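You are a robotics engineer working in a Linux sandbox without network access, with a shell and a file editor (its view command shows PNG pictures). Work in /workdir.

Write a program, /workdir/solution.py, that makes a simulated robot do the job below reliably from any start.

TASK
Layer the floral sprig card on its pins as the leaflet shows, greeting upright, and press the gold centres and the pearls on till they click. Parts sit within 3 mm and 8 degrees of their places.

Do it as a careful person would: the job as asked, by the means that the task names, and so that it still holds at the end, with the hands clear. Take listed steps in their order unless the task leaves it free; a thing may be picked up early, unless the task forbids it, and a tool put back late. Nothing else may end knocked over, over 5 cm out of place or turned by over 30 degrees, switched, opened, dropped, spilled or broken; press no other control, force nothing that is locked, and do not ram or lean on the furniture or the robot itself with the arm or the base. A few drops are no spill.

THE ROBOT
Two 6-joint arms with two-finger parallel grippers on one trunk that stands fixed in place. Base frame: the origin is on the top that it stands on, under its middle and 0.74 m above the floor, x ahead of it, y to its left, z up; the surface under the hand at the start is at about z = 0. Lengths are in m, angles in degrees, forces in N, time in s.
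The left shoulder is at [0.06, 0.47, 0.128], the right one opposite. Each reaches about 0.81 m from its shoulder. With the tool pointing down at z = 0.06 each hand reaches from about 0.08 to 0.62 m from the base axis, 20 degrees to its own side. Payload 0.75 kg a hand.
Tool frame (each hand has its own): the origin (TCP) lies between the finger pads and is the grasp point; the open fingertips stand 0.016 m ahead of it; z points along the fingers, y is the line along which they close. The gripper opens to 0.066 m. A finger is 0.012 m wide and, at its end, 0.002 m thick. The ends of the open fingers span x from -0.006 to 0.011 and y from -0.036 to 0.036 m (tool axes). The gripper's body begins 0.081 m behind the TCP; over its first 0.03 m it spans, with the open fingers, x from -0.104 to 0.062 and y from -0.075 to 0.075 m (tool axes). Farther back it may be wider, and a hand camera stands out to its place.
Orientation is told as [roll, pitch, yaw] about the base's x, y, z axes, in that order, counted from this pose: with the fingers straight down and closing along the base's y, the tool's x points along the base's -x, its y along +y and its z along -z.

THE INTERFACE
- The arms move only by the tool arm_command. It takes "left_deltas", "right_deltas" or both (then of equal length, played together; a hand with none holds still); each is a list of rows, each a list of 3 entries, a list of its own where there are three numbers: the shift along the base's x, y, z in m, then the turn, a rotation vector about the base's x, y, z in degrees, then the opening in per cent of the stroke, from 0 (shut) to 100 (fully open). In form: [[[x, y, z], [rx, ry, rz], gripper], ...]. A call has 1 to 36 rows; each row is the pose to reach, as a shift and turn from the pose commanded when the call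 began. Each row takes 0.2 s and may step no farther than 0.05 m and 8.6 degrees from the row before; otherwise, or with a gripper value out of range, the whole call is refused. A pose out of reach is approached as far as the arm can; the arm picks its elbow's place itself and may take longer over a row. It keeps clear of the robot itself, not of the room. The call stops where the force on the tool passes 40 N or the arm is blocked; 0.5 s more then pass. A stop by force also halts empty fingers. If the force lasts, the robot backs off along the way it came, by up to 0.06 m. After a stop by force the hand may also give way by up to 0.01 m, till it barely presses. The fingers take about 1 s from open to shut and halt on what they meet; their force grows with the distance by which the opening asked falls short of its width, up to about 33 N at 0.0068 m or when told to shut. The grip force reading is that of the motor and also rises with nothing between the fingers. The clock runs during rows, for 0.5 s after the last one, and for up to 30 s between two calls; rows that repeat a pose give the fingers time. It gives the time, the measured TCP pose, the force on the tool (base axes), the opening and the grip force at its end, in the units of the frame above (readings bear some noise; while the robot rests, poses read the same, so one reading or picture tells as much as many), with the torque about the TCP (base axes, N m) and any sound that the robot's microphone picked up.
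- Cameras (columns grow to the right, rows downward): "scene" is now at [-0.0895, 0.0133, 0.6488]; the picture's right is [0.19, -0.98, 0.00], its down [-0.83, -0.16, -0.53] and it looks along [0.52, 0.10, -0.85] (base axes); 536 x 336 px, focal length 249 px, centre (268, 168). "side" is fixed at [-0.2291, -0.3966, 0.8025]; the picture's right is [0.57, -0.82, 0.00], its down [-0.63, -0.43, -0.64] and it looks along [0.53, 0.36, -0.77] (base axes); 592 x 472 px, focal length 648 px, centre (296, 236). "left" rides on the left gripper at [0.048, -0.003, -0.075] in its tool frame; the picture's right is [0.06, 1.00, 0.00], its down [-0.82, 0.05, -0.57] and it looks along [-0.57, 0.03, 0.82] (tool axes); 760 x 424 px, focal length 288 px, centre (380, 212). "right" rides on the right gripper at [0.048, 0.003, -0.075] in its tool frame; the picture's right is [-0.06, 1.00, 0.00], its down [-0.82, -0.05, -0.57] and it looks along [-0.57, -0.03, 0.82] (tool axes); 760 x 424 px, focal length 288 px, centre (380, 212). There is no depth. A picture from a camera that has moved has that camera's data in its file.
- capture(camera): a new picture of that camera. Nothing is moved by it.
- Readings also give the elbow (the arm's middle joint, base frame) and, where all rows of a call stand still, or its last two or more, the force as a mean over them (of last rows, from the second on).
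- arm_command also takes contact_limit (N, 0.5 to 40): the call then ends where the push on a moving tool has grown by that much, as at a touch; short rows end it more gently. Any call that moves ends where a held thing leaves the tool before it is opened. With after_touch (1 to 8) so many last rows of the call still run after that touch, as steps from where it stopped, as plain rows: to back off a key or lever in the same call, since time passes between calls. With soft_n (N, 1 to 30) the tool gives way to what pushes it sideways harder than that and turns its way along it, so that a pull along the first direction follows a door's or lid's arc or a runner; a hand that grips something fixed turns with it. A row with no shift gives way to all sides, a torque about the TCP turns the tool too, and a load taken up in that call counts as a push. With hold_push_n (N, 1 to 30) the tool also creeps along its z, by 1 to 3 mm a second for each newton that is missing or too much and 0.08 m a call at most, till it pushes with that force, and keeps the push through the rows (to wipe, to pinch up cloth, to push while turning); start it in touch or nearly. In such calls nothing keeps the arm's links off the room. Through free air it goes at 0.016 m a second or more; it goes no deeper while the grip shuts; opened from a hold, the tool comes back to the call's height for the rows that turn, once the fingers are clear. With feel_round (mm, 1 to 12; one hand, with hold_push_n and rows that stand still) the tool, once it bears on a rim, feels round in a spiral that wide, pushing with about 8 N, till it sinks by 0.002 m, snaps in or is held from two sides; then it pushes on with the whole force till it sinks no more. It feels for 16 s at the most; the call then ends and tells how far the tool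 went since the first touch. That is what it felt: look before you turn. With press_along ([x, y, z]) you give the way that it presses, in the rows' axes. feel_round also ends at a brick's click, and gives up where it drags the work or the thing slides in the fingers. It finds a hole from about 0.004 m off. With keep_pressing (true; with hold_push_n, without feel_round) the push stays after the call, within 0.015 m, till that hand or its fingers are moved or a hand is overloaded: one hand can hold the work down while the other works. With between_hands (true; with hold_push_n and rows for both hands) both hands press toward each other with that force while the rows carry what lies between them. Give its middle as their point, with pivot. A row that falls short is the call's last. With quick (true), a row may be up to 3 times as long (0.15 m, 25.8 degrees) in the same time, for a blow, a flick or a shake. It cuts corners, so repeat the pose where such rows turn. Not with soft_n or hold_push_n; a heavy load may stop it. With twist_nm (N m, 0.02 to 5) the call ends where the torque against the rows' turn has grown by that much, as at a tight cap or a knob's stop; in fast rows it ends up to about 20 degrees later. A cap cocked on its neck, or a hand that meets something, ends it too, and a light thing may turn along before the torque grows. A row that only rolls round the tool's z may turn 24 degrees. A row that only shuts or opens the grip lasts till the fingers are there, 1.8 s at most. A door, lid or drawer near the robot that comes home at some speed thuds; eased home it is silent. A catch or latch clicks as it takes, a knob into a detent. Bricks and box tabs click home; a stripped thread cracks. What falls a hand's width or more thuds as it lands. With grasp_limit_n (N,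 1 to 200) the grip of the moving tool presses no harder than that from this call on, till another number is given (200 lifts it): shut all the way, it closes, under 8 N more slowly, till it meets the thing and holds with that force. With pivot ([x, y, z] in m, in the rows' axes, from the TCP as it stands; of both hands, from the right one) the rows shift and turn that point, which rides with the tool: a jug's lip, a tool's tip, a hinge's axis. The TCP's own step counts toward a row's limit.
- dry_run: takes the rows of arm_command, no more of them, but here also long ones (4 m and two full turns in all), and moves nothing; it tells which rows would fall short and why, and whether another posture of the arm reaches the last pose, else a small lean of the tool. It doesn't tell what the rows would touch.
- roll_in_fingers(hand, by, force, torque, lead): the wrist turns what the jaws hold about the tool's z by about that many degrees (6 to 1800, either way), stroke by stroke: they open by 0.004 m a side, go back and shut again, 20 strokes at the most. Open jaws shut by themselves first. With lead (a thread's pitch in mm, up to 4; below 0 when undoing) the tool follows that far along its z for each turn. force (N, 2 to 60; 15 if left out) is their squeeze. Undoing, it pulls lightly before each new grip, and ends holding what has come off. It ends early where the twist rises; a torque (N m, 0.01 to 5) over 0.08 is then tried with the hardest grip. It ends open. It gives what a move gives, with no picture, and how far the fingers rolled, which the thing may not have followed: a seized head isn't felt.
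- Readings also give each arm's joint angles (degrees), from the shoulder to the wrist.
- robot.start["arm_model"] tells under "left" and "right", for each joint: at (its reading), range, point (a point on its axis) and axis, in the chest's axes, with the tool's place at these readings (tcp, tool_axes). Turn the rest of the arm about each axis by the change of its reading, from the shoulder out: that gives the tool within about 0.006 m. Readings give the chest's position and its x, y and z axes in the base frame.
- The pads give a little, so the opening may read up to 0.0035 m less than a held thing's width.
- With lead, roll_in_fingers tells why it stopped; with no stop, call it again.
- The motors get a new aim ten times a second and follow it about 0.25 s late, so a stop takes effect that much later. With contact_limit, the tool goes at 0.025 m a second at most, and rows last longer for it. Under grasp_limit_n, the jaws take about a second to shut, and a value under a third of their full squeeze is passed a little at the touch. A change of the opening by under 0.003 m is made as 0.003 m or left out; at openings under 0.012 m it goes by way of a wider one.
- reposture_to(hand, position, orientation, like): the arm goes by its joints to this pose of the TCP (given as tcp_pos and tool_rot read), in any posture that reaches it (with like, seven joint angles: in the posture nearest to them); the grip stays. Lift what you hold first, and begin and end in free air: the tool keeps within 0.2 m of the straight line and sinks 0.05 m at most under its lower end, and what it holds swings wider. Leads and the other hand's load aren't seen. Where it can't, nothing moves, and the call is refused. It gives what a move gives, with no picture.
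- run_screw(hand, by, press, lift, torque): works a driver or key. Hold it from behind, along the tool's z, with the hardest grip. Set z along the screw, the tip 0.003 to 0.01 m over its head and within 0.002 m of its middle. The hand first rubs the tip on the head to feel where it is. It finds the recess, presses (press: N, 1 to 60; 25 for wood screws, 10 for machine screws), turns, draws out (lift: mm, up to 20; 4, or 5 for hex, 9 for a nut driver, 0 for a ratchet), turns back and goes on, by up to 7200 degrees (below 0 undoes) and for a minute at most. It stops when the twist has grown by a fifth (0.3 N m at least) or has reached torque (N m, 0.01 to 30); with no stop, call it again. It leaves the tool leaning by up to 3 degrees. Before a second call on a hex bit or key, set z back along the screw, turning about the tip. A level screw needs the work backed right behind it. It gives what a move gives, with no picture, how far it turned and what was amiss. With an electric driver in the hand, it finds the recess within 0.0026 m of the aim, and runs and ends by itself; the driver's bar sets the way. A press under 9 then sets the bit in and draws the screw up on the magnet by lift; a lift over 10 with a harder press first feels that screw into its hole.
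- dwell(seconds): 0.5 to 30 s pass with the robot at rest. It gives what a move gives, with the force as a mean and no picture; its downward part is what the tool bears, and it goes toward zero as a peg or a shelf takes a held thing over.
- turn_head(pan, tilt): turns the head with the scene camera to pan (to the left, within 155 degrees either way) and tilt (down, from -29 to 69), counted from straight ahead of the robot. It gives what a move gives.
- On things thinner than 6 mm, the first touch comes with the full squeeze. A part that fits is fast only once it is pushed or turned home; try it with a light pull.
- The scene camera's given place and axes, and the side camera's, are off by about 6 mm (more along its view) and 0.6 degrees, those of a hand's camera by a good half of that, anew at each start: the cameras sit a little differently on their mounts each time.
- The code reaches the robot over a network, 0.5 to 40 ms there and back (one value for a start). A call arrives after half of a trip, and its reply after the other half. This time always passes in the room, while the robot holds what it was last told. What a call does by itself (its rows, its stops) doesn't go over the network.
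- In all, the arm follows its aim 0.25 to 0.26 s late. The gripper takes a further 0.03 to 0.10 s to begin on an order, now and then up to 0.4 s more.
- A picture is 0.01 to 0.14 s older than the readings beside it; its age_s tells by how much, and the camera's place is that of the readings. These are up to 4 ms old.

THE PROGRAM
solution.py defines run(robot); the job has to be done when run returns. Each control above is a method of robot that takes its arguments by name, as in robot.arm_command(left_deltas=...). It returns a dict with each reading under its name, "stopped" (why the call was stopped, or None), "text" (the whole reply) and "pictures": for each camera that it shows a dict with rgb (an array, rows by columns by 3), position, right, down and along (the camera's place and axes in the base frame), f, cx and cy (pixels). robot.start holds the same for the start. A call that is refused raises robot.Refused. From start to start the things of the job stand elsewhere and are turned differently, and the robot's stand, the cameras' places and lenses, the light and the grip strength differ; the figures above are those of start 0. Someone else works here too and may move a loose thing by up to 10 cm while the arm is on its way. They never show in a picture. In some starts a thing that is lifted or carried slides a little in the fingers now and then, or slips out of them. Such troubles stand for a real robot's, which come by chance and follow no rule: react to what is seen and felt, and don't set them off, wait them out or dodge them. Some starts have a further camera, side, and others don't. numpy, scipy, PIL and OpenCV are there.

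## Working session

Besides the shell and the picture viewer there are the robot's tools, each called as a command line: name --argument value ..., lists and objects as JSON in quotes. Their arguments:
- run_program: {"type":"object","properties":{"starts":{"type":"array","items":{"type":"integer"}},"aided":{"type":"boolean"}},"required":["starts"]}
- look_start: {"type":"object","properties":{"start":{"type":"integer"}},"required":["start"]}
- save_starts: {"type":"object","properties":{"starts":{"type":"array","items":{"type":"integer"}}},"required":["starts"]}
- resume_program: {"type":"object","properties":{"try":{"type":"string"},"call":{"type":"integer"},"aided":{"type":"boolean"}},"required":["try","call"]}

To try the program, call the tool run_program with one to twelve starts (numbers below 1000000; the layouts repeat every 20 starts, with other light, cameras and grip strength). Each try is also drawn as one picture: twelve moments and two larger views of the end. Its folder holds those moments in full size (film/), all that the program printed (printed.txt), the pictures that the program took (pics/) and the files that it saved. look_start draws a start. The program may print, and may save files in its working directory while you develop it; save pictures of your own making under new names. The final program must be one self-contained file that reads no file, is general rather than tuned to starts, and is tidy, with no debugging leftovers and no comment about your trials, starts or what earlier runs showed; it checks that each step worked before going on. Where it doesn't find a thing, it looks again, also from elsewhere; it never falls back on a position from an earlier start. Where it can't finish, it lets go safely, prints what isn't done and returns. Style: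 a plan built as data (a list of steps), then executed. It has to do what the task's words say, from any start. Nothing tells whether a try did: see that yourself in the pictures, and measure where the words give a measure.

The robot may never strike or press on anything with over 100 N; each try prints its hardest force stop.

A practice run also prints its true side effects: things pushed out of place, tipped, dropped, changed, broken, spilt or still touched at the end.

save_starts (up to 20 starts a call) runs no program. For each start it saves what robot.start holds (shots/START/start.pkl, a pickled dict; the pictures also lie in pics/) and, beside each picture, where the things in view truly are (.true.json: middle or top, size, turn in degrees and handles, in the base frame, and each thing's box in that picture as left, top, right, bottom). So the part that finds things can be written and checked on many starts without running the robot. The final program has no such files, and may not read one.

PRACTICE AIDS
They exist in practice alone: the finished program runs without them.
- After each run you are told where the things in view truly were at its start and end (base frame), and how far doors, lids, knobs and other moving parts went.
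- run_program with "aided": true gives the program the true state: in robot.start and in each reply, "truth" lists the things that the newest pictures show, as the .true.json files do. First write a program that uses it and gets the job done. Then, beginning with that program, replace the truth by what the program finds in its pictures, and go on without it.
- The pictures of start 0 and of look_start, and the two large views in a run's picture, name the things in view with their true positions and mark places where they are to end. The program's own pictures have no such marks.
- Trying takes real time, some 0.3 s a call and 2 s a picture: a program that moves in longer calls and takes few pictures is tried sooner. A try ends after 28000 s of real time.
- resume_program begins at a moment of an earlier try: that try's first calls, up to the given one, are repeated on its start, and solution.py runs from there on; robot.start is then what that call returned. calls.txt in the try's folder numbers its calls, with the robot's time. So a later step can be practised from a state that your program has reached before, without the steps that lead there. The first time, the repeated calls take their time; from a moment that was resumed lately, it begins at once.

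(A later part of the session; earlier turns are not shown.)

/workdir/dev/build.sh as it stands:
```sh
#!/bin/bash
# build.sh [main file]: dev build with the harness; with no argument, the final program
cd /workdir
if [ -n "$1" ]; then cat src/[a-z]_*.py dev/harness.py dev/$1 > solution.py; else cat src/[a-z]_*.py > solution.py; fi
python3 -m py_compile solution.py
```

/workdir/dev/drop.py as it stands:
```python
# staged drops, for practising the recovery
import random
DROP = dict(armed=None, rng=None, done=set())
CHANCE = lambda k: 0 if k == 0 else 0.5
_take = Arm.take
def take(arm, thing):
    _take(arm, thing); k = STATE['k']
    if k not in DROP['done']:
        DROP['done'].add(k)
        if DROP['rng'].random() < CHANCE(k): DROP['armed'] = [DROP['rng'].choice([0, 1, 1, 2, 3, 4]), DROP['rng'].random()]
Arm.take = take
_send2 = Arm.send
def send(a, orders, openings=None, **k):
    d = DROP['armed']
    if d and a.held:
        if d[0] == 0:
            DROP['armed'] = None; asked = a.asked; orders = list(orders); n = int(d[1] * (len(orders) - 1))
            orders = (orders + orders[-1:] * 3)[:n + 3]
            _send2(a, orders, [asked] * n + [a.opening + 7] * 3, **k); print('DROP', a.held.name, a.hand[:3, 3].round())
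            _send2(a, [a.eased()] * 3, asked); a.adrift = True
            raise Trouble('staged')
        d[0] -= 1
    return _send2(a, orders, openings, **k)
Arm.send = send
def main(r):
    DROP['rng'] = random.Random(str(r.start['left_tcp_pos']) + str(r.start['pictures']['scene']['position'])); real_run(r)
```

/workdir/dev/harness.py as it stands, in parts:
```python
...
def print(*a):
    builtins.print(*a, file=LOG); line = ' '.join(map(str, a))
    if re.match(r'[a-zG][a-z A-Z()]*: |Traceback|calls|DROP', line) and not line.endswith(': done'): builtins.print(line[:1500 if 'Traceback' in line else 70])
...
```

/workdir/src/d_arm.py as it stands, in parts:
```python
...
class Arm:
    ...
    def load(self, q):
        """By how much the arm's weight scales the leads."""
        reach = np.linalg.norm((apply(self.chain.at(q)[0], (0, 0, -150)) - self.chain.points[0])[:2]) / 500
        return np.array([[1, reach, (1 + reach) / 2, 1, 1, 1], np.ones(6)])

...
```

```bash
cd /workdir; sed -i 's/else 0.5$/else 0.3/' dev/drop.py; dev/build.sh drop.py; python3 dev/lint.py | head; cat dev/sm.sh
```

```text
undefined self in top
unused globals set()
unused attrs set()
unknown attrs set()
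lines 1988 long []
#!/bin/bash
# sm.sh RUN: the troubles of each try
for d in /workdir/runs/$1*; do echo "== $(basename $d)"; grep -nE "^[a-zG][a-z A-Z()]*: |Traceback|Error|DROP|  locate|   call " $(ls $d/log.txt 2>/dev/null || echo $d/printed.txt) | grep -vE ": done|heard: snap'\]|held thing" | cut -c1-${2:-150}; done
```

run_program --starts '[70,71,72,73,74,75,76,77]'

```text
start 70: the program ran to its end; ended at 991 s after 703 calls; force stops 0; side effects: none; picture: runs/055_start70/film.png
truly, at the start (base frame, m): inked panel middle [0.248, 0.22, 0.024], turned -90.0 degrees; sprig stem middle [0.375, 0.223, 0.023], turned -90.0 degrees; leaf pair middle [0.393, -0.305, 0.022], turned -90.0 degrees; large pink blossom middle [0.305, -0.227, 0.026], turned -90.0 degrees; small pink blossom middle [0.217, -0.156, 0.025], turned -90.0 degrees; leaf pair middle [0.305, -0.305, 0.022], turned -90.0 degrees; large orange blossom middle [0.217, -0.227, 0.026], turned -90.0 degrees; small orange blossom middle [0.393, -0.156, 0.025], turned -90.0 degrees; leaf pair middle [0.217, -0.305, 0.022], turned -90.0 degrees; large yellow blossom middle [0.393, -0.227, 0.026], turned -90.0 degrees; small yellow blossom middle [0.305, -0.156, 0.025], turned -90.0 degrees; greeting banner middle [0.416, -0.01, 0.025], turned -90.0 degrees; gold flower centre middle [0.392, -0.11, 0.016], turned 36.0 degrees; gold flower centre middle [0.36, 0.04, 0.016], turned -90.0 degrees; gold flower centre middle [0.353, -0.048, 0.016], turned 127.0 degrees; white pearl middle [0.411, 0.084, 0.015], turned 68.0 degrees
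truly, at the end (base frame, m): inked panel middle [0.257, -0.011, 0.015], turned -90.0 degrees; sprig stem middle [0.258, -0.01, 0.018], turned -90.0 degrees; leaf pair middle [0.262, 0.032, 0.02], turned -162.0 degrees; large pink blossom middle [0.264, 0.032, 0.026], turned -20.0 degrees; small pink blossom middle [0.263, 0.033, 0.029], turned 16.0 degrees; leaf pair middle [0.278, -0.013, 0.02], turned 172.0 degrees; large orange blossom middle [0.279, -0.014, 0.026], turned -73.0 degrees; small orange blossom middle [0.278, -0.014, 0.029], turned -109.0 degrees; leaf pair middle [0.265, -0.056, 0.02], turned 156.0 degrees; large yellow blossom middle [0.266, -0.057, 0.026], turned -56.0 degrees; small yellow blossom middle [0.265, -0.057, 0.029], turned -90.0 degrees; greeting banner middle [0.416, -0.01, 0.025], turned -90.0 degrees; gold flower centre middle [0.262, 0.033, 0.036], turned 39.0 degrees; gold flower centre middle [0.278, -0.012, 0.036], turned -69.0 degrees; gold flower centre middle [0.265, -0.056, 0.036], turned 129.0 degrees; white pearl middle [0.411, 0.084, 0.015], turned 68.0 degrees
DROP large pink [-42.   5.  44.]
large pink (pink pin): staged
DROP small pink [-47.   7.  47.]
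small pink (pink pin): staged
small pink (pink pin): it is not in the fingers
DROP small yellow [45.  6. 44.]
small yellow (yellow pin): staged
DROP banner [  0. 159.  50.]
banner: staged
banner: it was not found
banner: it was not found
Gave up: banner failed 3 times. Not done: banner, pearl (left pin), pe
calls 703 pics 169 real 1495 cpu 55

start 71: the program ran to its end; ended at 985 s after 710 calls; force stops 0; side effects: none; picture: runs/055_start71/film.png
truly, at the start (base frame, m): inked panel middle [0.198, 0.22, 0.024], turned -90.0 degrees; sprig stem middle [0.325, 0.223, 0.023], turned -90.0 degrees; leaf pair middle [0.343, -0.305, 0.022], turned -90.0 degrees; large pink blossom middle [0.255, -0.227, 0.026], turned -90.0 degrees; small pink blossom middle [0.167, -0.156, 0.025], turned -90.0 degrees; leaf pair middle [0.255, -0.305, 0.022], turned -90.0 degrees; large orange blossom middle [0.167, -0.227, 0.026], turned -90.0 degrees; small orange blossom middle [0.343, -0.156, 0.025], turned -90.0 degrees; leaf pair middle [0.167, -0.305, 0.022], turned -90.0 degrees; large yellow blossom middle [0.343, -0.227, 0.026], turned -90.0 degrees; small yellow blossom middle [0.255, -0.156, 0.025], turned -90.0 degrees; greeting banner middle [0.366, -0.01, 0.025], turned -90.0 degrees; gold flower centre middle [0.375, -0.115, 0.016], turned -25.0 degrees; gold flower centre middle [0.382, 0.123, 0.016], turned 42.0 degrees; gold flower centre middle [0.31, -0.01, 0.016], turned -90.0 degrees; white pearl middle [0.371, 0.055, 0.015], turned 69.0 degrees
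truly, at the end (base frame, m): inked panel middle [0.207, -0.011, 0.015], turned -90.0 degrees; sprig stem middle [0.209, -0.01, 0.018], turned -90.0 degrees; leaf pair middle [0.213, 0.032, 0.02], turned -161.0 degrees; large pink blossom middle [0.212, 0.031, 0.026], turned -90.0 degrees; small pink blossom middle [0.213, 0.031, 0.029], turned -53.0 degrees; leaf pair middle [0.228, -0.013, 0.02], turned 173.0 degrees; large orange blossom middle [0.229, -0.014, 0.026], turned -71.0 degrees; small orange blossom middle [0.229, -0.013, 0.029], turned -36.0 degrees; leaf pair middle [0.215, -0.057, 0.02], turned -26.0 degrees; large yellow blossom middle [0.216, -0.058, 0.026], turned -57.0 degrees; small yellow blossom middle [0.215, -0.058, 0.029], turned -90.0 degrees; greeting banner middle [0.165, -0.011, 0.019], turned -90.0 degrees; gold flower centre middle [0.228, -0.013, 0.036], turned -4.0 degrees; gold flower centre middle [0.212, 0.032, 0.036], turned 66.0 degrees; gold flower centre middle [0.215, -0.057, 0.036], turned -53.0 degrees; white pearl middle [0.165, 0.03, 0.027], turned -27.0 degrees
DROP stem [ 2. 22. 40.]
stem: staged
stem: the left arm cannot reach [ 6. 20. 62.]
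stem: it is not in the fingers
DROP leaves 3 [246. 114.  62.]
leaves (pink pin): staged
DROP small orange [ 1. 20. 43.]
small orange (orange pin): staged
small orange (orange pin): it is not in the fingers
DROP pearl 1 [-41. -42.  27.]
pearl (left pin): staged
pearl (right pin): it is not where it was
calls 710 pics 180 real 1703 cpu 155

start 72: the program ran to its end; ended at 1463 s after 1080 calls; force stops 0; side effects: sprig orange large broken; picture: runs/055_start72/film.png
truly, at the start (base frame, m): inked panel middle [0.198, 0.22, 0.024], turned -90.0 degrees; sprig stem middle [0.325, 0.223, 0.023], turned -90.0 degrees; leaf pair middle [0.343, -0.305, 0.022], turned -90.0 degrees; large pink blossom middle [0.255, -0.227, 0.026], turned -90.0 degrees; small pink blossom middle [0.167, -0.156, 0.025], turned -90.0 degrees; leaf pair middle [0.255, -0.305, 0.022], turned -90.0 degrees; large orange blossom middle [0.167, -0.227, 0.026], turned -90.0 degrees; small orange blossom middle [0.343, -0.156, 0.025], turned -90.0 degrees; leaf pair middle [0.167, -0.305, 0.022], turned -90.0 degrees; large yellow blossom middle [0.343, -0.227, 0.026], turned -90.0 degrees; small yellow blossom middle [0.255, -0.156, 0.025], turned -90.0 degrees; greeting banner middle [0.366, -0.01, 0.025], turned -90.0 degrees; gold flower centre middle [0.374, 0.195, 0.016], turned -47.0 degrees; gold flower centre middle [0.379, 0.091, 0.016], turned 177.0 degrees; gold flower centre middle [0.31, -0.01, 0.016], turned -90.0 degrees; white pearl middle [0.386, -0.22, 0.015], turned 177.0 degrees
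truly, at the end (base frame, m): inked panel middle [0.208, -0.01, 0.015], turned -90.0 degrees; sprig stem middle [0.209, -0.01, 0.018], turned -90.0 degrees; leaf pair middle [0.213, 0.032, 0.02], turned -162.0 degrees; large pink blossom middle [0.213, 0.031, 0.026], turned -90.0 degrees; small pink blossom middle [0.214, 0.031, 0.029], turned -53.0 degrees; leaf pair middle [0.229, -0.013, 0.02], turned 170.0 degrees; large orange blossom middle [0.23, -0.014, 0.026], turned -76.0 degrees; small orange blossom middle [0.23, -0.012, 0.031], turned 32.0 degrees; leaf pair middle [0.216, -0.057, 0.02], turned -26.0 degrees; large yellow blossom middle [0.217, -0.058, 0.026], turned -54.0 degrees; small yellow blossom middle [0.217, -0.057, 0.029], turned -17.0 degrees; greeting banner middle [0.366, -0.01, 0.025], turned -90.0 degrees; gold flower centre middle [0.312, -0.062, 0.016], turned -18.0 degrees; gold flower centre middle [0.213, 0.032, 0.036], turned -131.0 degrees; gold flower centre middle [0.31, -0.01, 0.016], turned -90.0 degrees; white pearl middle [0.386, -0.22, 0.015], turned 177.0 degrees
DROP leaves 3 [77. 51. 61.]
leaves (pink pin): staged
DROP large orange [ 3. 22. 45.]
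large orange (orange pin): staged
large orange (orange pin): it is not in the fingers
DROP small pink [-44.   6.  46.]
small pink (pink pin): staged
small pink (pink pin): it is not in the fingers
DROP small orange [ 2. 20. 45.]
small orange (orange pin): staged
small orange (orange pin): it is not in the fingers
small orange (orange pin): it is not in the fingers
small orange (orange pin): it missed its pins
small orange (orange pin): the left arm was stopped: stopped in row 11
DROP centre 3 [-102.  172.   40.]
centre (pink pin): staged
centre (orange pin): it missed its pins
centre (orange pin): it missed its pins
centre (orange pin): it has to be taken anew
centre (orange pin): it missed its pins
centre (orange pin): it missed its pins
centre (orange pin): it has to be taken anew
centre (orange pin): it missed its pins
centre (orange pin): it missed its pins
centre (orange pin): it has to be taken anew
centre (orange pin): it missed its pins
centre (orange pin): it missed its pins
centre (orange pin): it has to be taken anew
centre (orange pin): it missed its pins
centre (orange pin): it missed its pins
centre (orange pin): it has to be taken anew
Gave up: centre (orange pin) failed 15 times. Not done: centre (orange
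calls 1080 pics 289 real 2890 cpu 252

start 73: the program ran to its end; ended at 1275 s after 810 calls; force stops 0; side effects: none; picture: runs/055_start73/film.png
truly, at the start (base frame, m): inked panel middle [0.198, 0.22, 0.024], turned -90.0 degrees; sprig stem middle [0.325, 0.223, 0.023], turned -90.0 degrees; leaf pair middle [0.343, -0.305, 0.022], turned -90.0 degrees; large pink blossom middle [0.255, -0.227, 0.026], turned -90.0 degrees; small pink blossom middle [0.167, -0.156, 0.025], turned -90.0 degrees; leaf pair middle [0.255, -0.305, 0.022], turned -90.0 degrees; large orange blossom middle [0.167, -0.227, 0.026], turned -90.0 degrees; small orange blossom middle [0.343, -0.156, 0.025], turned -90.0 degrees; leaf pair middle [0.167, -0.305, 0.022], turned -90.0 degrees; large yellow blossom middle [0.343, -0.227, 0.026], turned -90.0 degrees; small yellow blossom middle [0.255, -0.156, 0.025], turned -90.0 degrees; greeting banner middle [0.366, -0.01, 0.025], turned -90.0 degrees; gold flower centre middle [0.31, 0.09, 0.016], turned -90.0 degrees; gold flower centre middle [0.367, -0.088, 0.016], turned 81.0 degrees; gold flower centre middle [0.31, -0.01, 0.016], turned -90.0 degrees; white pearl middle [0.386, -0.18, 0.015], turned 102.0 degrees
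truly, at the end (base frame, m): inked panel middle [0.207, -0.01, 0.015], turned -90.0 degrees; sprig stem middle [0.208, -0.009, 0.018], turned -90.0 degrees; leaf pair middle [0.212, 0.032, 0.02], turned 22.0 degrees; large pink blossom middle [0.212, 0.031, 0.026], turned -86.0 degrees; small pink blossom middle [0.213, 0.031, 0.029], turned -53.0 degrees; leaf pair middle [0.228, -0.013, 0.02], turned -9.0 degrees; large orange blossom middle [0.23, -0.013, 0.026], turned -2.0 degrees; small orange blossom middle [0.229, -0.013, 0.029], turned -38.0 degrees; leaf pair middle [0.215, -0.056, 0.02], turned -25.0 degrees; large yellow blossom middle [0.216, -0.058, 0.026], turned -55.0 degrees; small yellow blossom middle [0.216, -0.057, 0.029], turned -88.0 degrees; greeting banner middle [0.165, -0.011, 0.019], turned -90.0 degrees; gold flower centre middle [0.215, -0.056, 0.036], turned -127.0 degrees; gold flower centre middle [0.212, 0.033, 0.036], turned 53.0 degrees; gold flower centre middle [0.228, -0.012, 0.036], turned -48.0 degrees; white pearl middle [0.165, 0.031, 0.027], turned -36.0 degrees
DROP leaves 3 [262. 117.  63.]
leaves (pink pin): staged
DROP leaves 2 [92. 28. 61.]
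leaves (orange pin): staged
DROP leaves 1 [185. -19.  62.]
leaves (yellow pin): staged
DROP large pink [-43.   7.  47.]
large pink (pink pin): staged
large pink (pink pin): it is not in the fingers
large orange (orange pin): it is not where it was
DROP large orange [197. -21.  63.]
large orange (orange pin): staged
DROP small orange [ 3. 21. 42.]
small orange (orange pin): staged
small orange (orange pin): it is not in the fingers
pearl (left pin): it is not where it was
calls 810 pics 211 real 2181 cpu 340

start 74: the program ran to its end; ended at 959 s after 735 calls; force stops 0; side effects: none; picture: runs/055_start74/film.png
truly, at the start (base frame, m): inked panel middle [0.198, 0.22, 0.024], turned -90.0 degrees; sprig stem middle [0.325, 0.223, 0.023], turned -90.0 degrees; leaf pair middle [0.343, -0.305, 0.022], turned -90.0 degrees; large pink blossom middle [0.255, -0.227, 0.026], turned -90.0 degrees; small pink blossom middle [0.167, -0.156, 0.025], turned -90.0 degrees; leaf pair middle [0.255, -0.305, 0.022], turned -90.0 degrees; large orange blossom middle [0.167, -0.227, 0.026], turned -90.0 degrees; small orange blossom middle [0.343, -0.156, 0.025], turned -90.0 degrees; leaf pair middle [0.167, -0.305, 0.022], turned -90.0 degrees; large yellow blossom middle [0.343, -0.227, 0.026], turned -90.0 degrees; small yellow blossom middle [0.255, -0.156, 0.025], turned -90.0 degrees; greeting banner middle [0.366, -0.01, 0.025], turned -90.0 degrees; gold flower centre middle [0.373, 0.109, 0.016], turned 24.0 degrees; gold flower centre middle [0.31, 0.04, 0.016], turned -90.0 degrees; gold flower centre middle [0.386, -0.205, 0.016], turned -161.0 degrees; white pearl middle [0.379, -0.102, 0.015], turned 106.0 degrees
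truly, at the end (base frame, m): inked panel middle [0.208, -0.01, 0.015], turned -90.0 degrees; sprig stem middle [0.209, -0.009, 0.018], turned -90.0 degrees; leaf pair middle [0.213, 0.033, 0.02], turned -176.0 degrees; large pink blossom middle [0.213, 0.032, 0.026], turned -109.0 degrees; small pink blossom middle [0.212, 0.032, 0.029], turned -126.0 degrees; leaf pair middle [0.229, -0.013, 0.02], turned 172.0 degrees; large orange blossom middle [0.229, -0.013, 0.026], turned -72.0 degrees; small orange blossom middle [0.229, -0.013, 0.029], turned -108.0 degrees; leaf pair middle [0.216, -0.056, 0.02], turned -25.0 degrees; large yellow blossom middle [0.217, -0.057, 0.026], turned -56.0 degrees; small yellow blossom middle [0.216, -0.057, 0.029], turned -89.0 degrees; greeting banner middle [0.166, -0.011, 0.019], turned -90.0 degrees; gold flower centre middle [0.229, -0.012, 0.036], turned -33.0 degrees; gold flower centre middle [0.216, -0.056, 0.036], turned -127.0 degrees; gold flower centre middle [0.213, 0.033, 0.036], turned -59.0 degrees; white pearl middle [0.166, 0.031, 0.027], turned 28.0 degrees
DROP leaves 2 [ 1. 21. 37.]
leaves (orange pin): staged
DROP small pink [-41.   5.  45.]
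small pink (pink pin): staged
small pink (pink pin): it is not in the fingers
centre (pink pin): it is not where it was
DROP banner [  0. -42.  31.]
banner: staged
banner: it is not in the fingers
calls 735 pics 180 real 1643 cpu 80

start 75: the program ran to its end; ended at 1396 s after 990 calls; force stops 0; side effects: none; picture: runs/055_start75/film.png
truly, at the start (base frame, m): inked panel middle [0.248, 0.27, 0.024], turned -90.0 degrees; sprig stem middle [0.375, 0.273, 0.023], turned -90.0 degrees; leaf pair middle [0.393, -0.255, 0.022], turned -90.0 degrees; large pink blossom middle [0.305, -0.177, 0.026], turned -90.0 degrees; small pink blossom middle [0.217, -0.106, 0.025], turned -90.0 degrees; leaf pair middle [0.305, -0.255, 0.022], turned -90.0 degrees; large orange blossom middle [0.217, -0.177, 0.026], turned -90.0 degrees; small orange blossom middle [0.393, -0.106, 0.025], turned -90.0 degrees; leaf pair middle [0.217, -0.255, 0.022], turned -90.0 degrees; large yellow blossom middle [0.393, -0.177, 0.026], turned -90.0 degrees; small yellow blossom middle [0.305, -0.106, 0.025], turned -90.0 degrees; greeting banner middle [0.416, 0.04, 0.025], turned -90.0 degrees; gold flower centre middle [0.434, 0.134, 0.016], turned -90.0 degrees; gold flower centre middle [0.36, 0.09, 0.016], turned -90.0 degrees; gold flower centre middle [0.36, 0.04, 0.016], turned -90.0 degrees; white pearl middle [0.437, -0.01, 0.015], turned -139.0 degrees
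truly, at the end (base frame, m): inked panel middle [0.258, 0.041, 0.015], turned -90.0 degrees; sprig stem middle [0.258, 0.041, 0.018], turned -90.0 degrees; leaf pair middle [0.263, 0.083, 0.02], turned 19.0 degrees; large pink blossom middle [0.263, 0.082, 0.026], turned -93.0 degrees; small pink blossom middle [0.263, 0.082, 0.029], turned -56.0 degrees; leaf pair middle [0.279, 0.038, 0.02], turned -13.0 degrees; large orange blossom middle [0.279, 0.037, 0.026], turned -75.0 degrees; small orange blossom middle [0.278, 0.038, 0.029], turned -178.0 degrees; leaf pair middle [0.266, -0.005, 0.02], turned -29.0 degrees; large yellow blossom middle [0.265, -0.005, 0.026], turned 89.0 degrees; small yellow blossom middle [0.265, -0.007, 0.029], turned -90.0 degrees; greeting banner middle [0.215, 0.041, 0.019], turned -90.0 degrees; gold flower centre middle [0.263, 0.083, 0.036], turned -41.0 degrees; gold flower centre middle [0.279, 0.038, 0.036], turned -145.0 degrees; gold flower centre middle [0.266, -0.006, 0.036], turned -126.0 degrees; white pearl middle [0.216, 0.081, 0.027], turned -103.0 degrees
DROP leaves 3 [-45.   4.  36.]
leaves (pink pin): staged
leaves (pink pin): it is not in the fingers
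large pink (pink pin): it sits askew
large pink (pink pin): the left arm was stopped: stopped in row 1 (lef
DROP large orange [37. 11. 58.]
large orange (orange pin): staged
large yellow (yellow pin): it missed its pins
large yellow (yellow pin): it is not in the fingers
DROP small orange [ 2. 20. 48.]
small orange (orange pin): staged
small orange (orange pin): it is not in the fingers
small orange (orange pin): the fingers missed it, or tipped it
small orange (orange pin): it is not where it was
DROP pearl 1 [-42. -40.  41.]
pearl (left pin): staged
pearl (right pin): it is not where it was
calls 990 pics 234 real 2302 cpu 193

start 76: the program ran to its end; ended at 202 s after 136 calls; force stops 0; side effects: none; picture: runs/055_start76/film.png
truly, at the start (base frame, m): inked panel middle [0.198, 0.22, 0.024], turned -90.0 degrees; sprig stem middle [0.325, 0.223, 0.023], turned -90.0 degrees; leaf pair middle [0.343, -0.305, 0.022], turned -90.0 degrees; large pink blossom middle [0.255, -0.227, 0.026], turned -90.0 degrees; small pink blossom middle [0.167, -0.156, 0.025], turned -90.0 degrees; leaf pair middle [0.255, -0.305, 0.022], turned -90.0 degrees; large orange blossom middle [0.167, -0.227, 0.026], turned -90.0 degrees; small orange blossom middle [0.343, -0.156, 0.025], turned -90.0 degrees; leaf pair middle [0.167, -0.305, 0.022], turned -90.0 degrees; large yellow blossom middle [0.343, -0.227, 0.026], turned -90.0 degrees; small yellow blossom middle [0.255, -0.156, 0.025], turned -90.0 degrees; greeting banner middle [0.366, -0.01, 0.025], turned -90.0 degrees; gold flower centre middle [0.31, 0.09, 0.016], turned -90.0 degrees; gold flower centre middle [0.366, -0.097, 0.016], turned -68.0 degrees; gold flower centre middle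 [0.33, -0.065, 0.016], turned 107.0 degrees; white pearl middle [0.362, 0.055, 0.015], turned 96.0 degrees
truly, at the end (base frame, m): inked panel middle [0.208, -0.009, 0.015], turned -90.0 degrees; sprig stem middle [0.21, -0.009, 0.018], turned -90.0 degrees; leaf pair middle [0.343, -0.305, 0.022], turned -90.0 degrees; large pink blossom middle [0.255, -0.227, 0.026], turned -90.0 degrees; small pink blossom middle [0.167, -0.156, 0.025], turned -90.0 degrees; leaf pair middle [0.255, -0.305, 0.022], turned -90.0 degrees; large orange blossom middle [0.167, -0.227, 0.026], turned -90.0 degrees; small orange blossom middle [0.343, -0.156, 0.025], turned -90.0 degrees; leaf pair middle [0.167, -0.305, 0.022], turned -90.0 degrees; large yellow blossom middle [0.343, -0.227, 0.026], turned -90.0 degrees; small yellow blossom middle [0.255, -0.156, 0.025], turned -90.0 degrees; greeting banner middle [0.366, -0.01, 0.025], turned -90.0 degrees; gold flower centre middle [0.31, 0.09, 0.016], turned -90.0 degrees; gold flower centre middle [0.366, -0.097, 0.016], turned -68.0 degrees; gold flower centre middle [0.33, -0.065, 0.016], turned 107.0 degrees; white pearl middle [0.362, 0.055, 0.015], turned 96.0 degrees
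DROP stem [ 2. 21. 40.]
stem: staged
stem: the left arm drifts off
stem: the left arm cannot reach [-4.  9. 38.]
stem: the left arm cannot reach [-5.  3. 36.]
stem: the left arm cannot reach [-6. -1. 53.]
stem: the left arm cannot reach [-7. -5. 54.]
stem: the left arm cannot reach [ -7. -10.  54.]
stem: the left arm cannot reach [ -7. -15.  53.]
stem: the left arm cannot reach [ -7. -19.  54.]
stem: the left arm cannot reach [ -7. -22.  53.]
stem: the left arm cannot reach [ -8. -22.  53.]
stem: the left arm cannot reach [ -9. -22.  54.]
stem: the left arm cannot reach [-11. -23.  54.]
stem: the left arm cannot reach [-12. -23.  54.]
stem: the left arm cannot reach [-12. -23.  54.]
Gave up: stem failed 15 times. Not done: stem, leaves (pink pin), leav
calls 136 pics 32 real 390 cpu 9

start 77: the program ran to its end; ended at 1203 s after 911 calls; force stops 0; side effects: none; picture: runs/055_start77/film.png
truly, at the start (base frame, m): inked panel middle [0.198, 0.22, 0.024], turned -90.0 degrees; sprig stem middle [0.325, 0.223, 0.023], turned -90.0 degrees; leaf pair middle [0.343, -0.305, 0.022], turned -90.0 degrees; large pink blossom middle [0.255, -0.227, 0.026], turned -90.0 degrees; small pink blossom middle [0.167, -0.156, 0.025], turned -90.0 degrees; leaf pair middle [0.255, -0.305, 0.022], turned -90.0 degrees; large orange blossom middle [0.167, -0.227, 0.026], turned -90.0 degrees; small orange blossom middle [0.343, -0.156, 0.025], turned -90.0 degrees; leaf pair middle [0.167, -0.305, 0.022], turned -90.0 degrees; large yellow blossom middle [0.343, -0.227, 0.026], turned -90.0 degrees; small yellow blossom middle [0.255, -0.156, 0.025], turned -90.0 degrees; greeting banner middle [0.366, -0.01, 0.025], turned -90.0 degrees; gold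 flower centre middle [0.31, 0.09, 0.016], turned -90.0 degrees; gold flower centre middle [0.38, -0.086, 0.016], turned -4.0 degrees; gold flower centre middle [0.384, 0.116, 0.016], turned 64.0 degrees; white pearl middle [0.364, 0.061, 0.015], turned -107.0 degrees
truly, at the end (base frame, m): inked panel middle [0.208, -0.009, 0.015], turned -90.0 degrees; sprig stem middle [0.209, -0.009, 0.018], turned -90.0 degrees; leaf pair middle [0.213, 0.034, 0.02], turned -162.0 degrees; large pink blossom middle [0.212, 0.032, 0.026], turned -90.0 degrees; small pink blossom middle [0.212, 0.032, 0.029], turned -125.0 degrees; leaf pair middle [0.229, -0.012, 0.02], turned 173.0 degrees; large orange blossom middle [0.23, -0.011, 0.026], turned 0.0 degrees; small orange blossom middle [0.23, -0.012, 0.029], turned -35.0 degrees; leaf pair middle [0.216, -0.056, 0.02], turned 154.0 degrees; large yellow blossom middle [0.217, -0.056, 0.026], turned -54.0 degrees; small yellow blossom middle [0.215, -0.055, 0.029], turned 127.0 degrees; greeting banner middle [0.166, -0.009, 0.019], turned -90.0 degrees; gold flower centre middle [0.215, -0.055, 0.036], turned -129.0 degrees; gold flower centre middle [0.228, -0.011, 0.036], turned -40.0 degrees; gold flower centre middle [0.212, 0.034, 0.036], turned 108.0 degrees; white pearl middle [0.165, -0.05, 0.027], turned -85.0 degrees
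DROP stem [-80.  57.  63.]
stem: staged
DROP leaves 1 [297. -43.  43.]
leaves (yellow pin): staged
DROP large pink [-41.   6.  43.]
large pink (pink pin): staged
DROP large orange [ 3. 21. 42.]
large orange (orange pin): staged
DROP small yellow [124.  39.  63.]
small yellow (yellow pin): staged
small yellow (yellow pin): it is not in the fingers
DROP centre 3 [ 77. 171.  40.]
centre (orange pin): staged
DROP banner [  1. -42.  33.]
banner: staged
banner: it is not in the fingers
pearl (right pin): it is not where it was
calls 911 pics 221 real 1976 cpu 107
```

```bash
cd /workdir; awk '/ grasp stem/{n++} n>=1' runs/055_start76/log.txt | head -24 | cut -c1-220; python3 - <<'E'
import pickle,numpy as np
np.set_printoptions(precision=1,suppress=True,linewidth=200)
looks,moves=pickle.load(open('/workdir/runs/055_start76/data.pkl','rb'))
for m in moves:
    if m[1]=='left' and 80<=m[0]<=104: print(m[0],m[2],m[8][:3,3],np.degrees(m[5]),np.degrees(m[6]-m[5]),m[9],round(m[10],1))
d=pickle.load(open(sorted(__import__('glob').glob('/workdir/runs/055_start76/ck_*.pkl'))[0],'rb'))
print(np.degrees(d['arms']['left']['chain']['range']).T)
E
```

```text
 grasp stem left at [-229.7  137.1   21. ] yaw 180 lean 0 width 14.2
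  look 19 call 73 l at [-230.  137.   54.] innov [-0.78 -0.56 -0.36] hits 417 / 481
   examine stem True 167 182 moved [-0.  0. -0.] to [-229.7  137.2   21. ] [-0.   0.   0.1]
  look 20 call 76 l at [-229.  138.   26.] innov [0.09 0.14 0.13] hits 203 / 218
  settle False xy [1.1 1.1] z [-6.1  1.4] rot [ 0.7 -0.9  0.2] F [-1. -0.  2.]
  settle True xy [1.1 0.6] z [ 1.4 -0. ] rot [ 0.5 -0.8  0.1] F [ 7.  8. -2.]
  squeezed (7, -51.93582926109215) opening 13.9 pinch 8.9
  settle True xy [0.  0.6 0.5 0.5] z [8.  6.7 3.3 1.3] rot [-0.3  0.3 -0. ] F [ 1.  3. -7.]
  look 21 call 85 l at [-229.  139.   48.] innov [0.03 0.1  0.07] hits 276 / 303 grip [-0.7   0.03 -1.04] is [-228.55  138.6    49.18] [ 0.6 -1.1 -0.1] 172 179
  look 22 call 87 l at [ 0. 20. 40.] innov [0.05 0.46 0.03] hits 311 / 338 grip [-0.72  0.02 -1.07] is [ 0.86 19.58 40.8 ] [-0.1  0.1 -0.4] 170 179
DROP stem [ 2. 21. 40.]
stem: staged
  TROUBLE truth []
CHECKPOINT 89 step 1 clock 139.8
  look 23 call 90 l at [ 2. 22. 40.] innov [-0.14  0.11 -0.01] hits 190 / 225 grip [0.4  0.01 0.03] is [ 2.05 21.54 39.72] [-1.  -6.1 -0.7] 55 73
  settle True xy [0.  0.5] z [6.  1.2] rot [-0.2  0.4 -0. ] F [ 0.  0. -6.]
CHECKPOINT 91 step 1 clock 140.8
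  look 24 call 94 l at [ 3. 22. 42.] innov [-0.2  -0.07 -0.29] hits 191 / 229 grip [ 0.32 -0.03  0.05] is [ 2.65 21.67 41.88] [ 0.6 -3.8 -0.6] 52 74
  settle True xy [0.5 1.4 1.9 0.6] z [-1.9 -0.3  0.3 -0.5] rot [ 0.8 -0.  -0.1] F [-2.  0. -1.]
  look 25 call 98 l at [ 3. 21. 41.] innov [ 0.08 -0.27  0.21] hits 219 / 247 grip [1.   0.12 2.61] is [ 1.35 20.67 38.28] [ -2.  -15.6  -1.2] 76 91
  settle False xy [1.4 0.1 1.4 1.4 1.8 1.3 0.8] z [-0.   0.6  1.8  0.3  0.3  0.7  0.4] rot [1.  6.2 0.7] F [9. 3. 3.]
  look 26 call 105 l at [ 4. 20. 40.] innov [-0.86  0.04 -0.17] hits 217 / 250 grip [0.58 0.21 2.89] is [ 2.16 20.52 37.28] [ 0.6 -6.7 -1.2] 67 90
  settle False xy [0.8 1.  1.1 0.7 1.  0.8 1.1] z [ 0.7 -0.   1.9  0.5 -0.4  6.2  5.3] rot [0.5 2.  0.6] F [11.  2.  1.]
  look 27 call 112 l at [ 3. 20. 35.] innov [-0.23  0.   -0.01] hits 205 / 257 grip [-1.15  0.42  2.13] is [ 3.32 20.89 32.65] [-1.9 -7.4 -1.2] 54 97
80 4 [-230.3  136.5   19.6] [ 41.9  14.2 109.9   0.3  55.3 -44.5] [-0.  -1.  -0.3  0.1 -0.1 -0.2] [2.2 2.2 0.4] 13.9
81 2 [-230.9  136.5   20.9] [ 41.8  14.1 109.9   0.4  55.6 -44.7] [ 0.1 -1.8 -0.3  0.   0.3 -0. ] [ 3.7  4.1 -9.5] 13.9
82 2 [-230.8  136.8   24.4] [ 41.8  13.6 109.9   0.3  55.8 -44.6] [ 0.  -1.6 -0.3  0.1 -0.1 -0.2] [ 4.6  5.1 -6.4] 13.9
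83 2 [-230.7  136.9   26.3] [ 41.8  13.3 109.8   0.3  55.9 -44.6] [ 0.  -1.8 -0.2  0.1 -0.2 -0.2] [ 1.2  2.6 -6.9] 13.9
84 3 [-229.3  138.5   48.1] [ 41.8  11.5 107.6   0.3  60.  -44.9] [ 0.1 -1.9 -0.3  0.1 -0.2 -0. ] [ 0.   0.9 -7.8] 13.9
86 15 [ 0.1 19.1 39.7] [ 71.   36.4  68.7   0.8  75.4 -16.1] [ 0.  -0.1 -0.8  0.2  0.3  0.2] [-0.4 -1.2  2. ] 13.9
88 5 [ 2.5 21.4 39.7] [ 71.   36.4  68.6   0.6  74.8 -15.7] [ 0.  -0.9 -0.6  0.  -0.   0.1] [-6.5 -2.3 -1. ] 20.9
89 3 [ 2.6 21.4 39.8] [ 71.   36.5  68.5   0.6  74.8 -15.7] [ 0.  -0.9 -0.5  0.  -0.   0. ] [-7.5 -2.7 -0.5] 0.0
91 2 [ 2.9 21.7 44.6] [ 71.1  35.9  68.5   0.5  74.9 -15.6] [ 0.  -2.2 -0.5  0.1 -0.1 -0.1] [ 0.   0.3 -5.7] 0.0
93 8 [ 3.2 21.8 42.2] [ 72.2  41.1  60.   -2.1  84.1 -13.5] [ 0.2 -0.5  0.1 -0.3 -0.2  0.3] [2.  0.8 4.7] 0.0
95 5 [ 4.5 22.  40.3] [ 72.2  43.3  56.5  -2.   87.2 -13.1] [ 0.  -0.6 -0.4  0.1 -0.1 -0.1] [-17.8  -6.4  -0.7] 0.0
96 5 [ 5.1 21.3 39.7] [ 72.2  44.4  54.6  -1.9  89.  -13.1] [-0.  -0.6 -0.5 -0.1  0.3 -0.1] [-8.1 -2.6  0. ] 0.0
97 5 [ 2.7 20.9 40.5] [ 72.2  44.4  54.6  -1.9  89.6 -13.1] [ 0.  -1.  -0.5 -0.  -0.1 -0. ] [-2.   0.  -0.9] 0.0
99 5 [ 4.1 21.1 40.1] [ 72.5  46.3  51.4  -2.6  92.4 -12.7] [ 0.1 -0.7 -0.4  0.   0.1  0.1] [5.2 1.7 2.5] 0.0
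100 5 [ 5.  20.  38.8] [ 72.9  48.2  48.4  -3.2  95.  -12.3] [-0.  -0.7 -0.6  0.1  0.3  0.1] [10.3  3.1  3.5] 0.0
101 5 [ 3.5 19.9 40.3] [ 73.1  49.5  45.9  -3.9  97.8 -12. ] [ 0.1 -0.3 -1.1  0.1  0.2  0.1] [-21.5  -5.7  -1.5] 0.0
102 5 [ 2.6 20.8 40.2] [ 73.2  51.2  43.2  -4.5 100.4 -11.9] [ 0.1 -0.4 -1.   0.2  0.2  0.2] [-22.8  -6.   -1.9] 0.0
103 5 [ 3.1 21.2 39.8] [ 73.3  52.9  40.2  -4.8 102.8 -11.8] [ 0.2 -0.5 -0.9 -0.   0.3  0.3] [-17.2  -4.5  -2.7] 0.0
104 5 [ 4.5 20.3 40. ] [ 73.6  55.   36.5  -5.3 105.6 -11.7] [ 0.  -0.8 -0.2  0.  -0.1  0.1] [9.3 2.7 3.2] 0.0
[[-175. -104.    2. -175. -105. -175.]
 [ 175.   70.  178.  175.  126.  175.]]
```

```bash
cd /workdir; awk '/ grasp banner/{n++} n>=1' runs/055_start70/log.txt | head -40 | cut -c1-200
```

```text
 grasp banner right at [ -1.5 154.9  23. ] yaw 2 lean 12 width 18.1
  look 147 call 629 r at [ -4. 155.  56.] innov [-0.69 -0.25  0.42] hits 356 / 554
   examine banner True 121 133 moved [ 1.   4.1 -0. ] to [ -0.5 159.1  23. ] [-0.  -0.   0.2]
  look 148 call 632 r at [  1. 158.  22.] innov [ 0.44  0.35 -0.01] hits 347 / 426
  settle True xy [1.2 0.6] z [0.6 0.8] rot [ 0.1 -0.3 -0.1] F [-3.  3.  2.]
  squeezed (8, -48.03999999999999) opening 17.5 pinch 9.0
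  settle True xy [0.  1.  0.5] z [8.  4.9 0.9] rot [-0.2 -0.1 -0.1] F [-12.  11.  -4.]
DROP banner [  0. 159.  50.]
banner: staged
  TROUBLE truth []
CHECKPOINT 639 step 14 clock 809.1
  look 149 call 640 r at [ -0. 160.  51.] innov [0.03 0.18 0.3 ] hits 222 / 412 grip [-0.51  0.   -1.06] is [ -0.37 159.91  51.87] [0.1 0.  0.2] 8 80
CHECKPOINT 640 step 14 clock 809.1
   locate banner [ -0. 160.] False truth [] cpu 0
  look 150 call 645 l at [-171.  137.  130.] innov [-2.01  1.13 -1.15] hits 198 / 240
   locate banner [ 14. 164.] False truth [] cpu 0
  look 151 call 648 r at [170. 135. 131.] innov [-0.23  0.04  0.18] hits 146 / 149
   locate banner [-18. 173.] False truth [] cpu 1
  look 152 call 652 l at [-173.   47.  131.] innov [-1.38  0.28  0.41] hits 790 / 1163
  look 153 call 657 r at [167.  47. 132.] innov [-0.94  0.43  0.42] hits 826 / 1048
  look 154 call 662 l at [-169.  -44.  130.] innov [-0.61 -0.06 -0.27] hits 706 / 931
  look 155 call 667 r at [168. -45. 131.] innov [-0.42 -0.03  0.13] hits 486 / 576
  look 156 call 669 r at [ 51. -86. 115.] innov [-0.21 -0.02 -0.27] hits 822 / 991
  look 157 call 671 r at [-12. -68. 112.] innov [-0.02  0.21 -0.03] hits 1033 / 1208
   locate banner [ 16. -76.] False truth [] cpu 2
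banner: it was not found
  TROUBLE truth []
CHECKPOINT 671 step 14 clock 897.9
CHECKPOINT 671 step 14 clock 897.9
   locate banner [ -0. 160.] False truth [] cpu 0
  look 158 call 676 l at [-170.  135.  129.] innov [-0.38  0.3  -0.13] hits 217 / 241
   locate banner [ 14. 164.] False truth [] cpu 0
  look 159 call 679 r at [170. 135. 132.] innov [-0.1   0.07 -0.22] hits 145 / 148
   locate banner [-17. 160.] False truth [] cpu 0
  look 160 call 683 l at [-171.   44.  129.] innov [-0.12  0.07  0.03] hits 776 / 1160
  look 161 call 688 r at [168.  44. 130.] innov [-0.09 -0.08  0.26] hits 859 / 1077
  look 162 call 693 l at [-170.  -46.  129.] innov [ 0.4  -0.05  0.12] hits 662 / 877
  look 163 call 698 r at [170. -45. 130.] innov [-0.01  0.1  -0.14] hits 480 / 555
  look 164 call 700 r at [ 53. -87. 114.] innov [ 0.14 -0.04  0.35] hits 823 / 982
  look 165 call 702 r at [-10. -67. 115.] innov [-0.08  0.29 -0.39] hits 1041 / 1219
```

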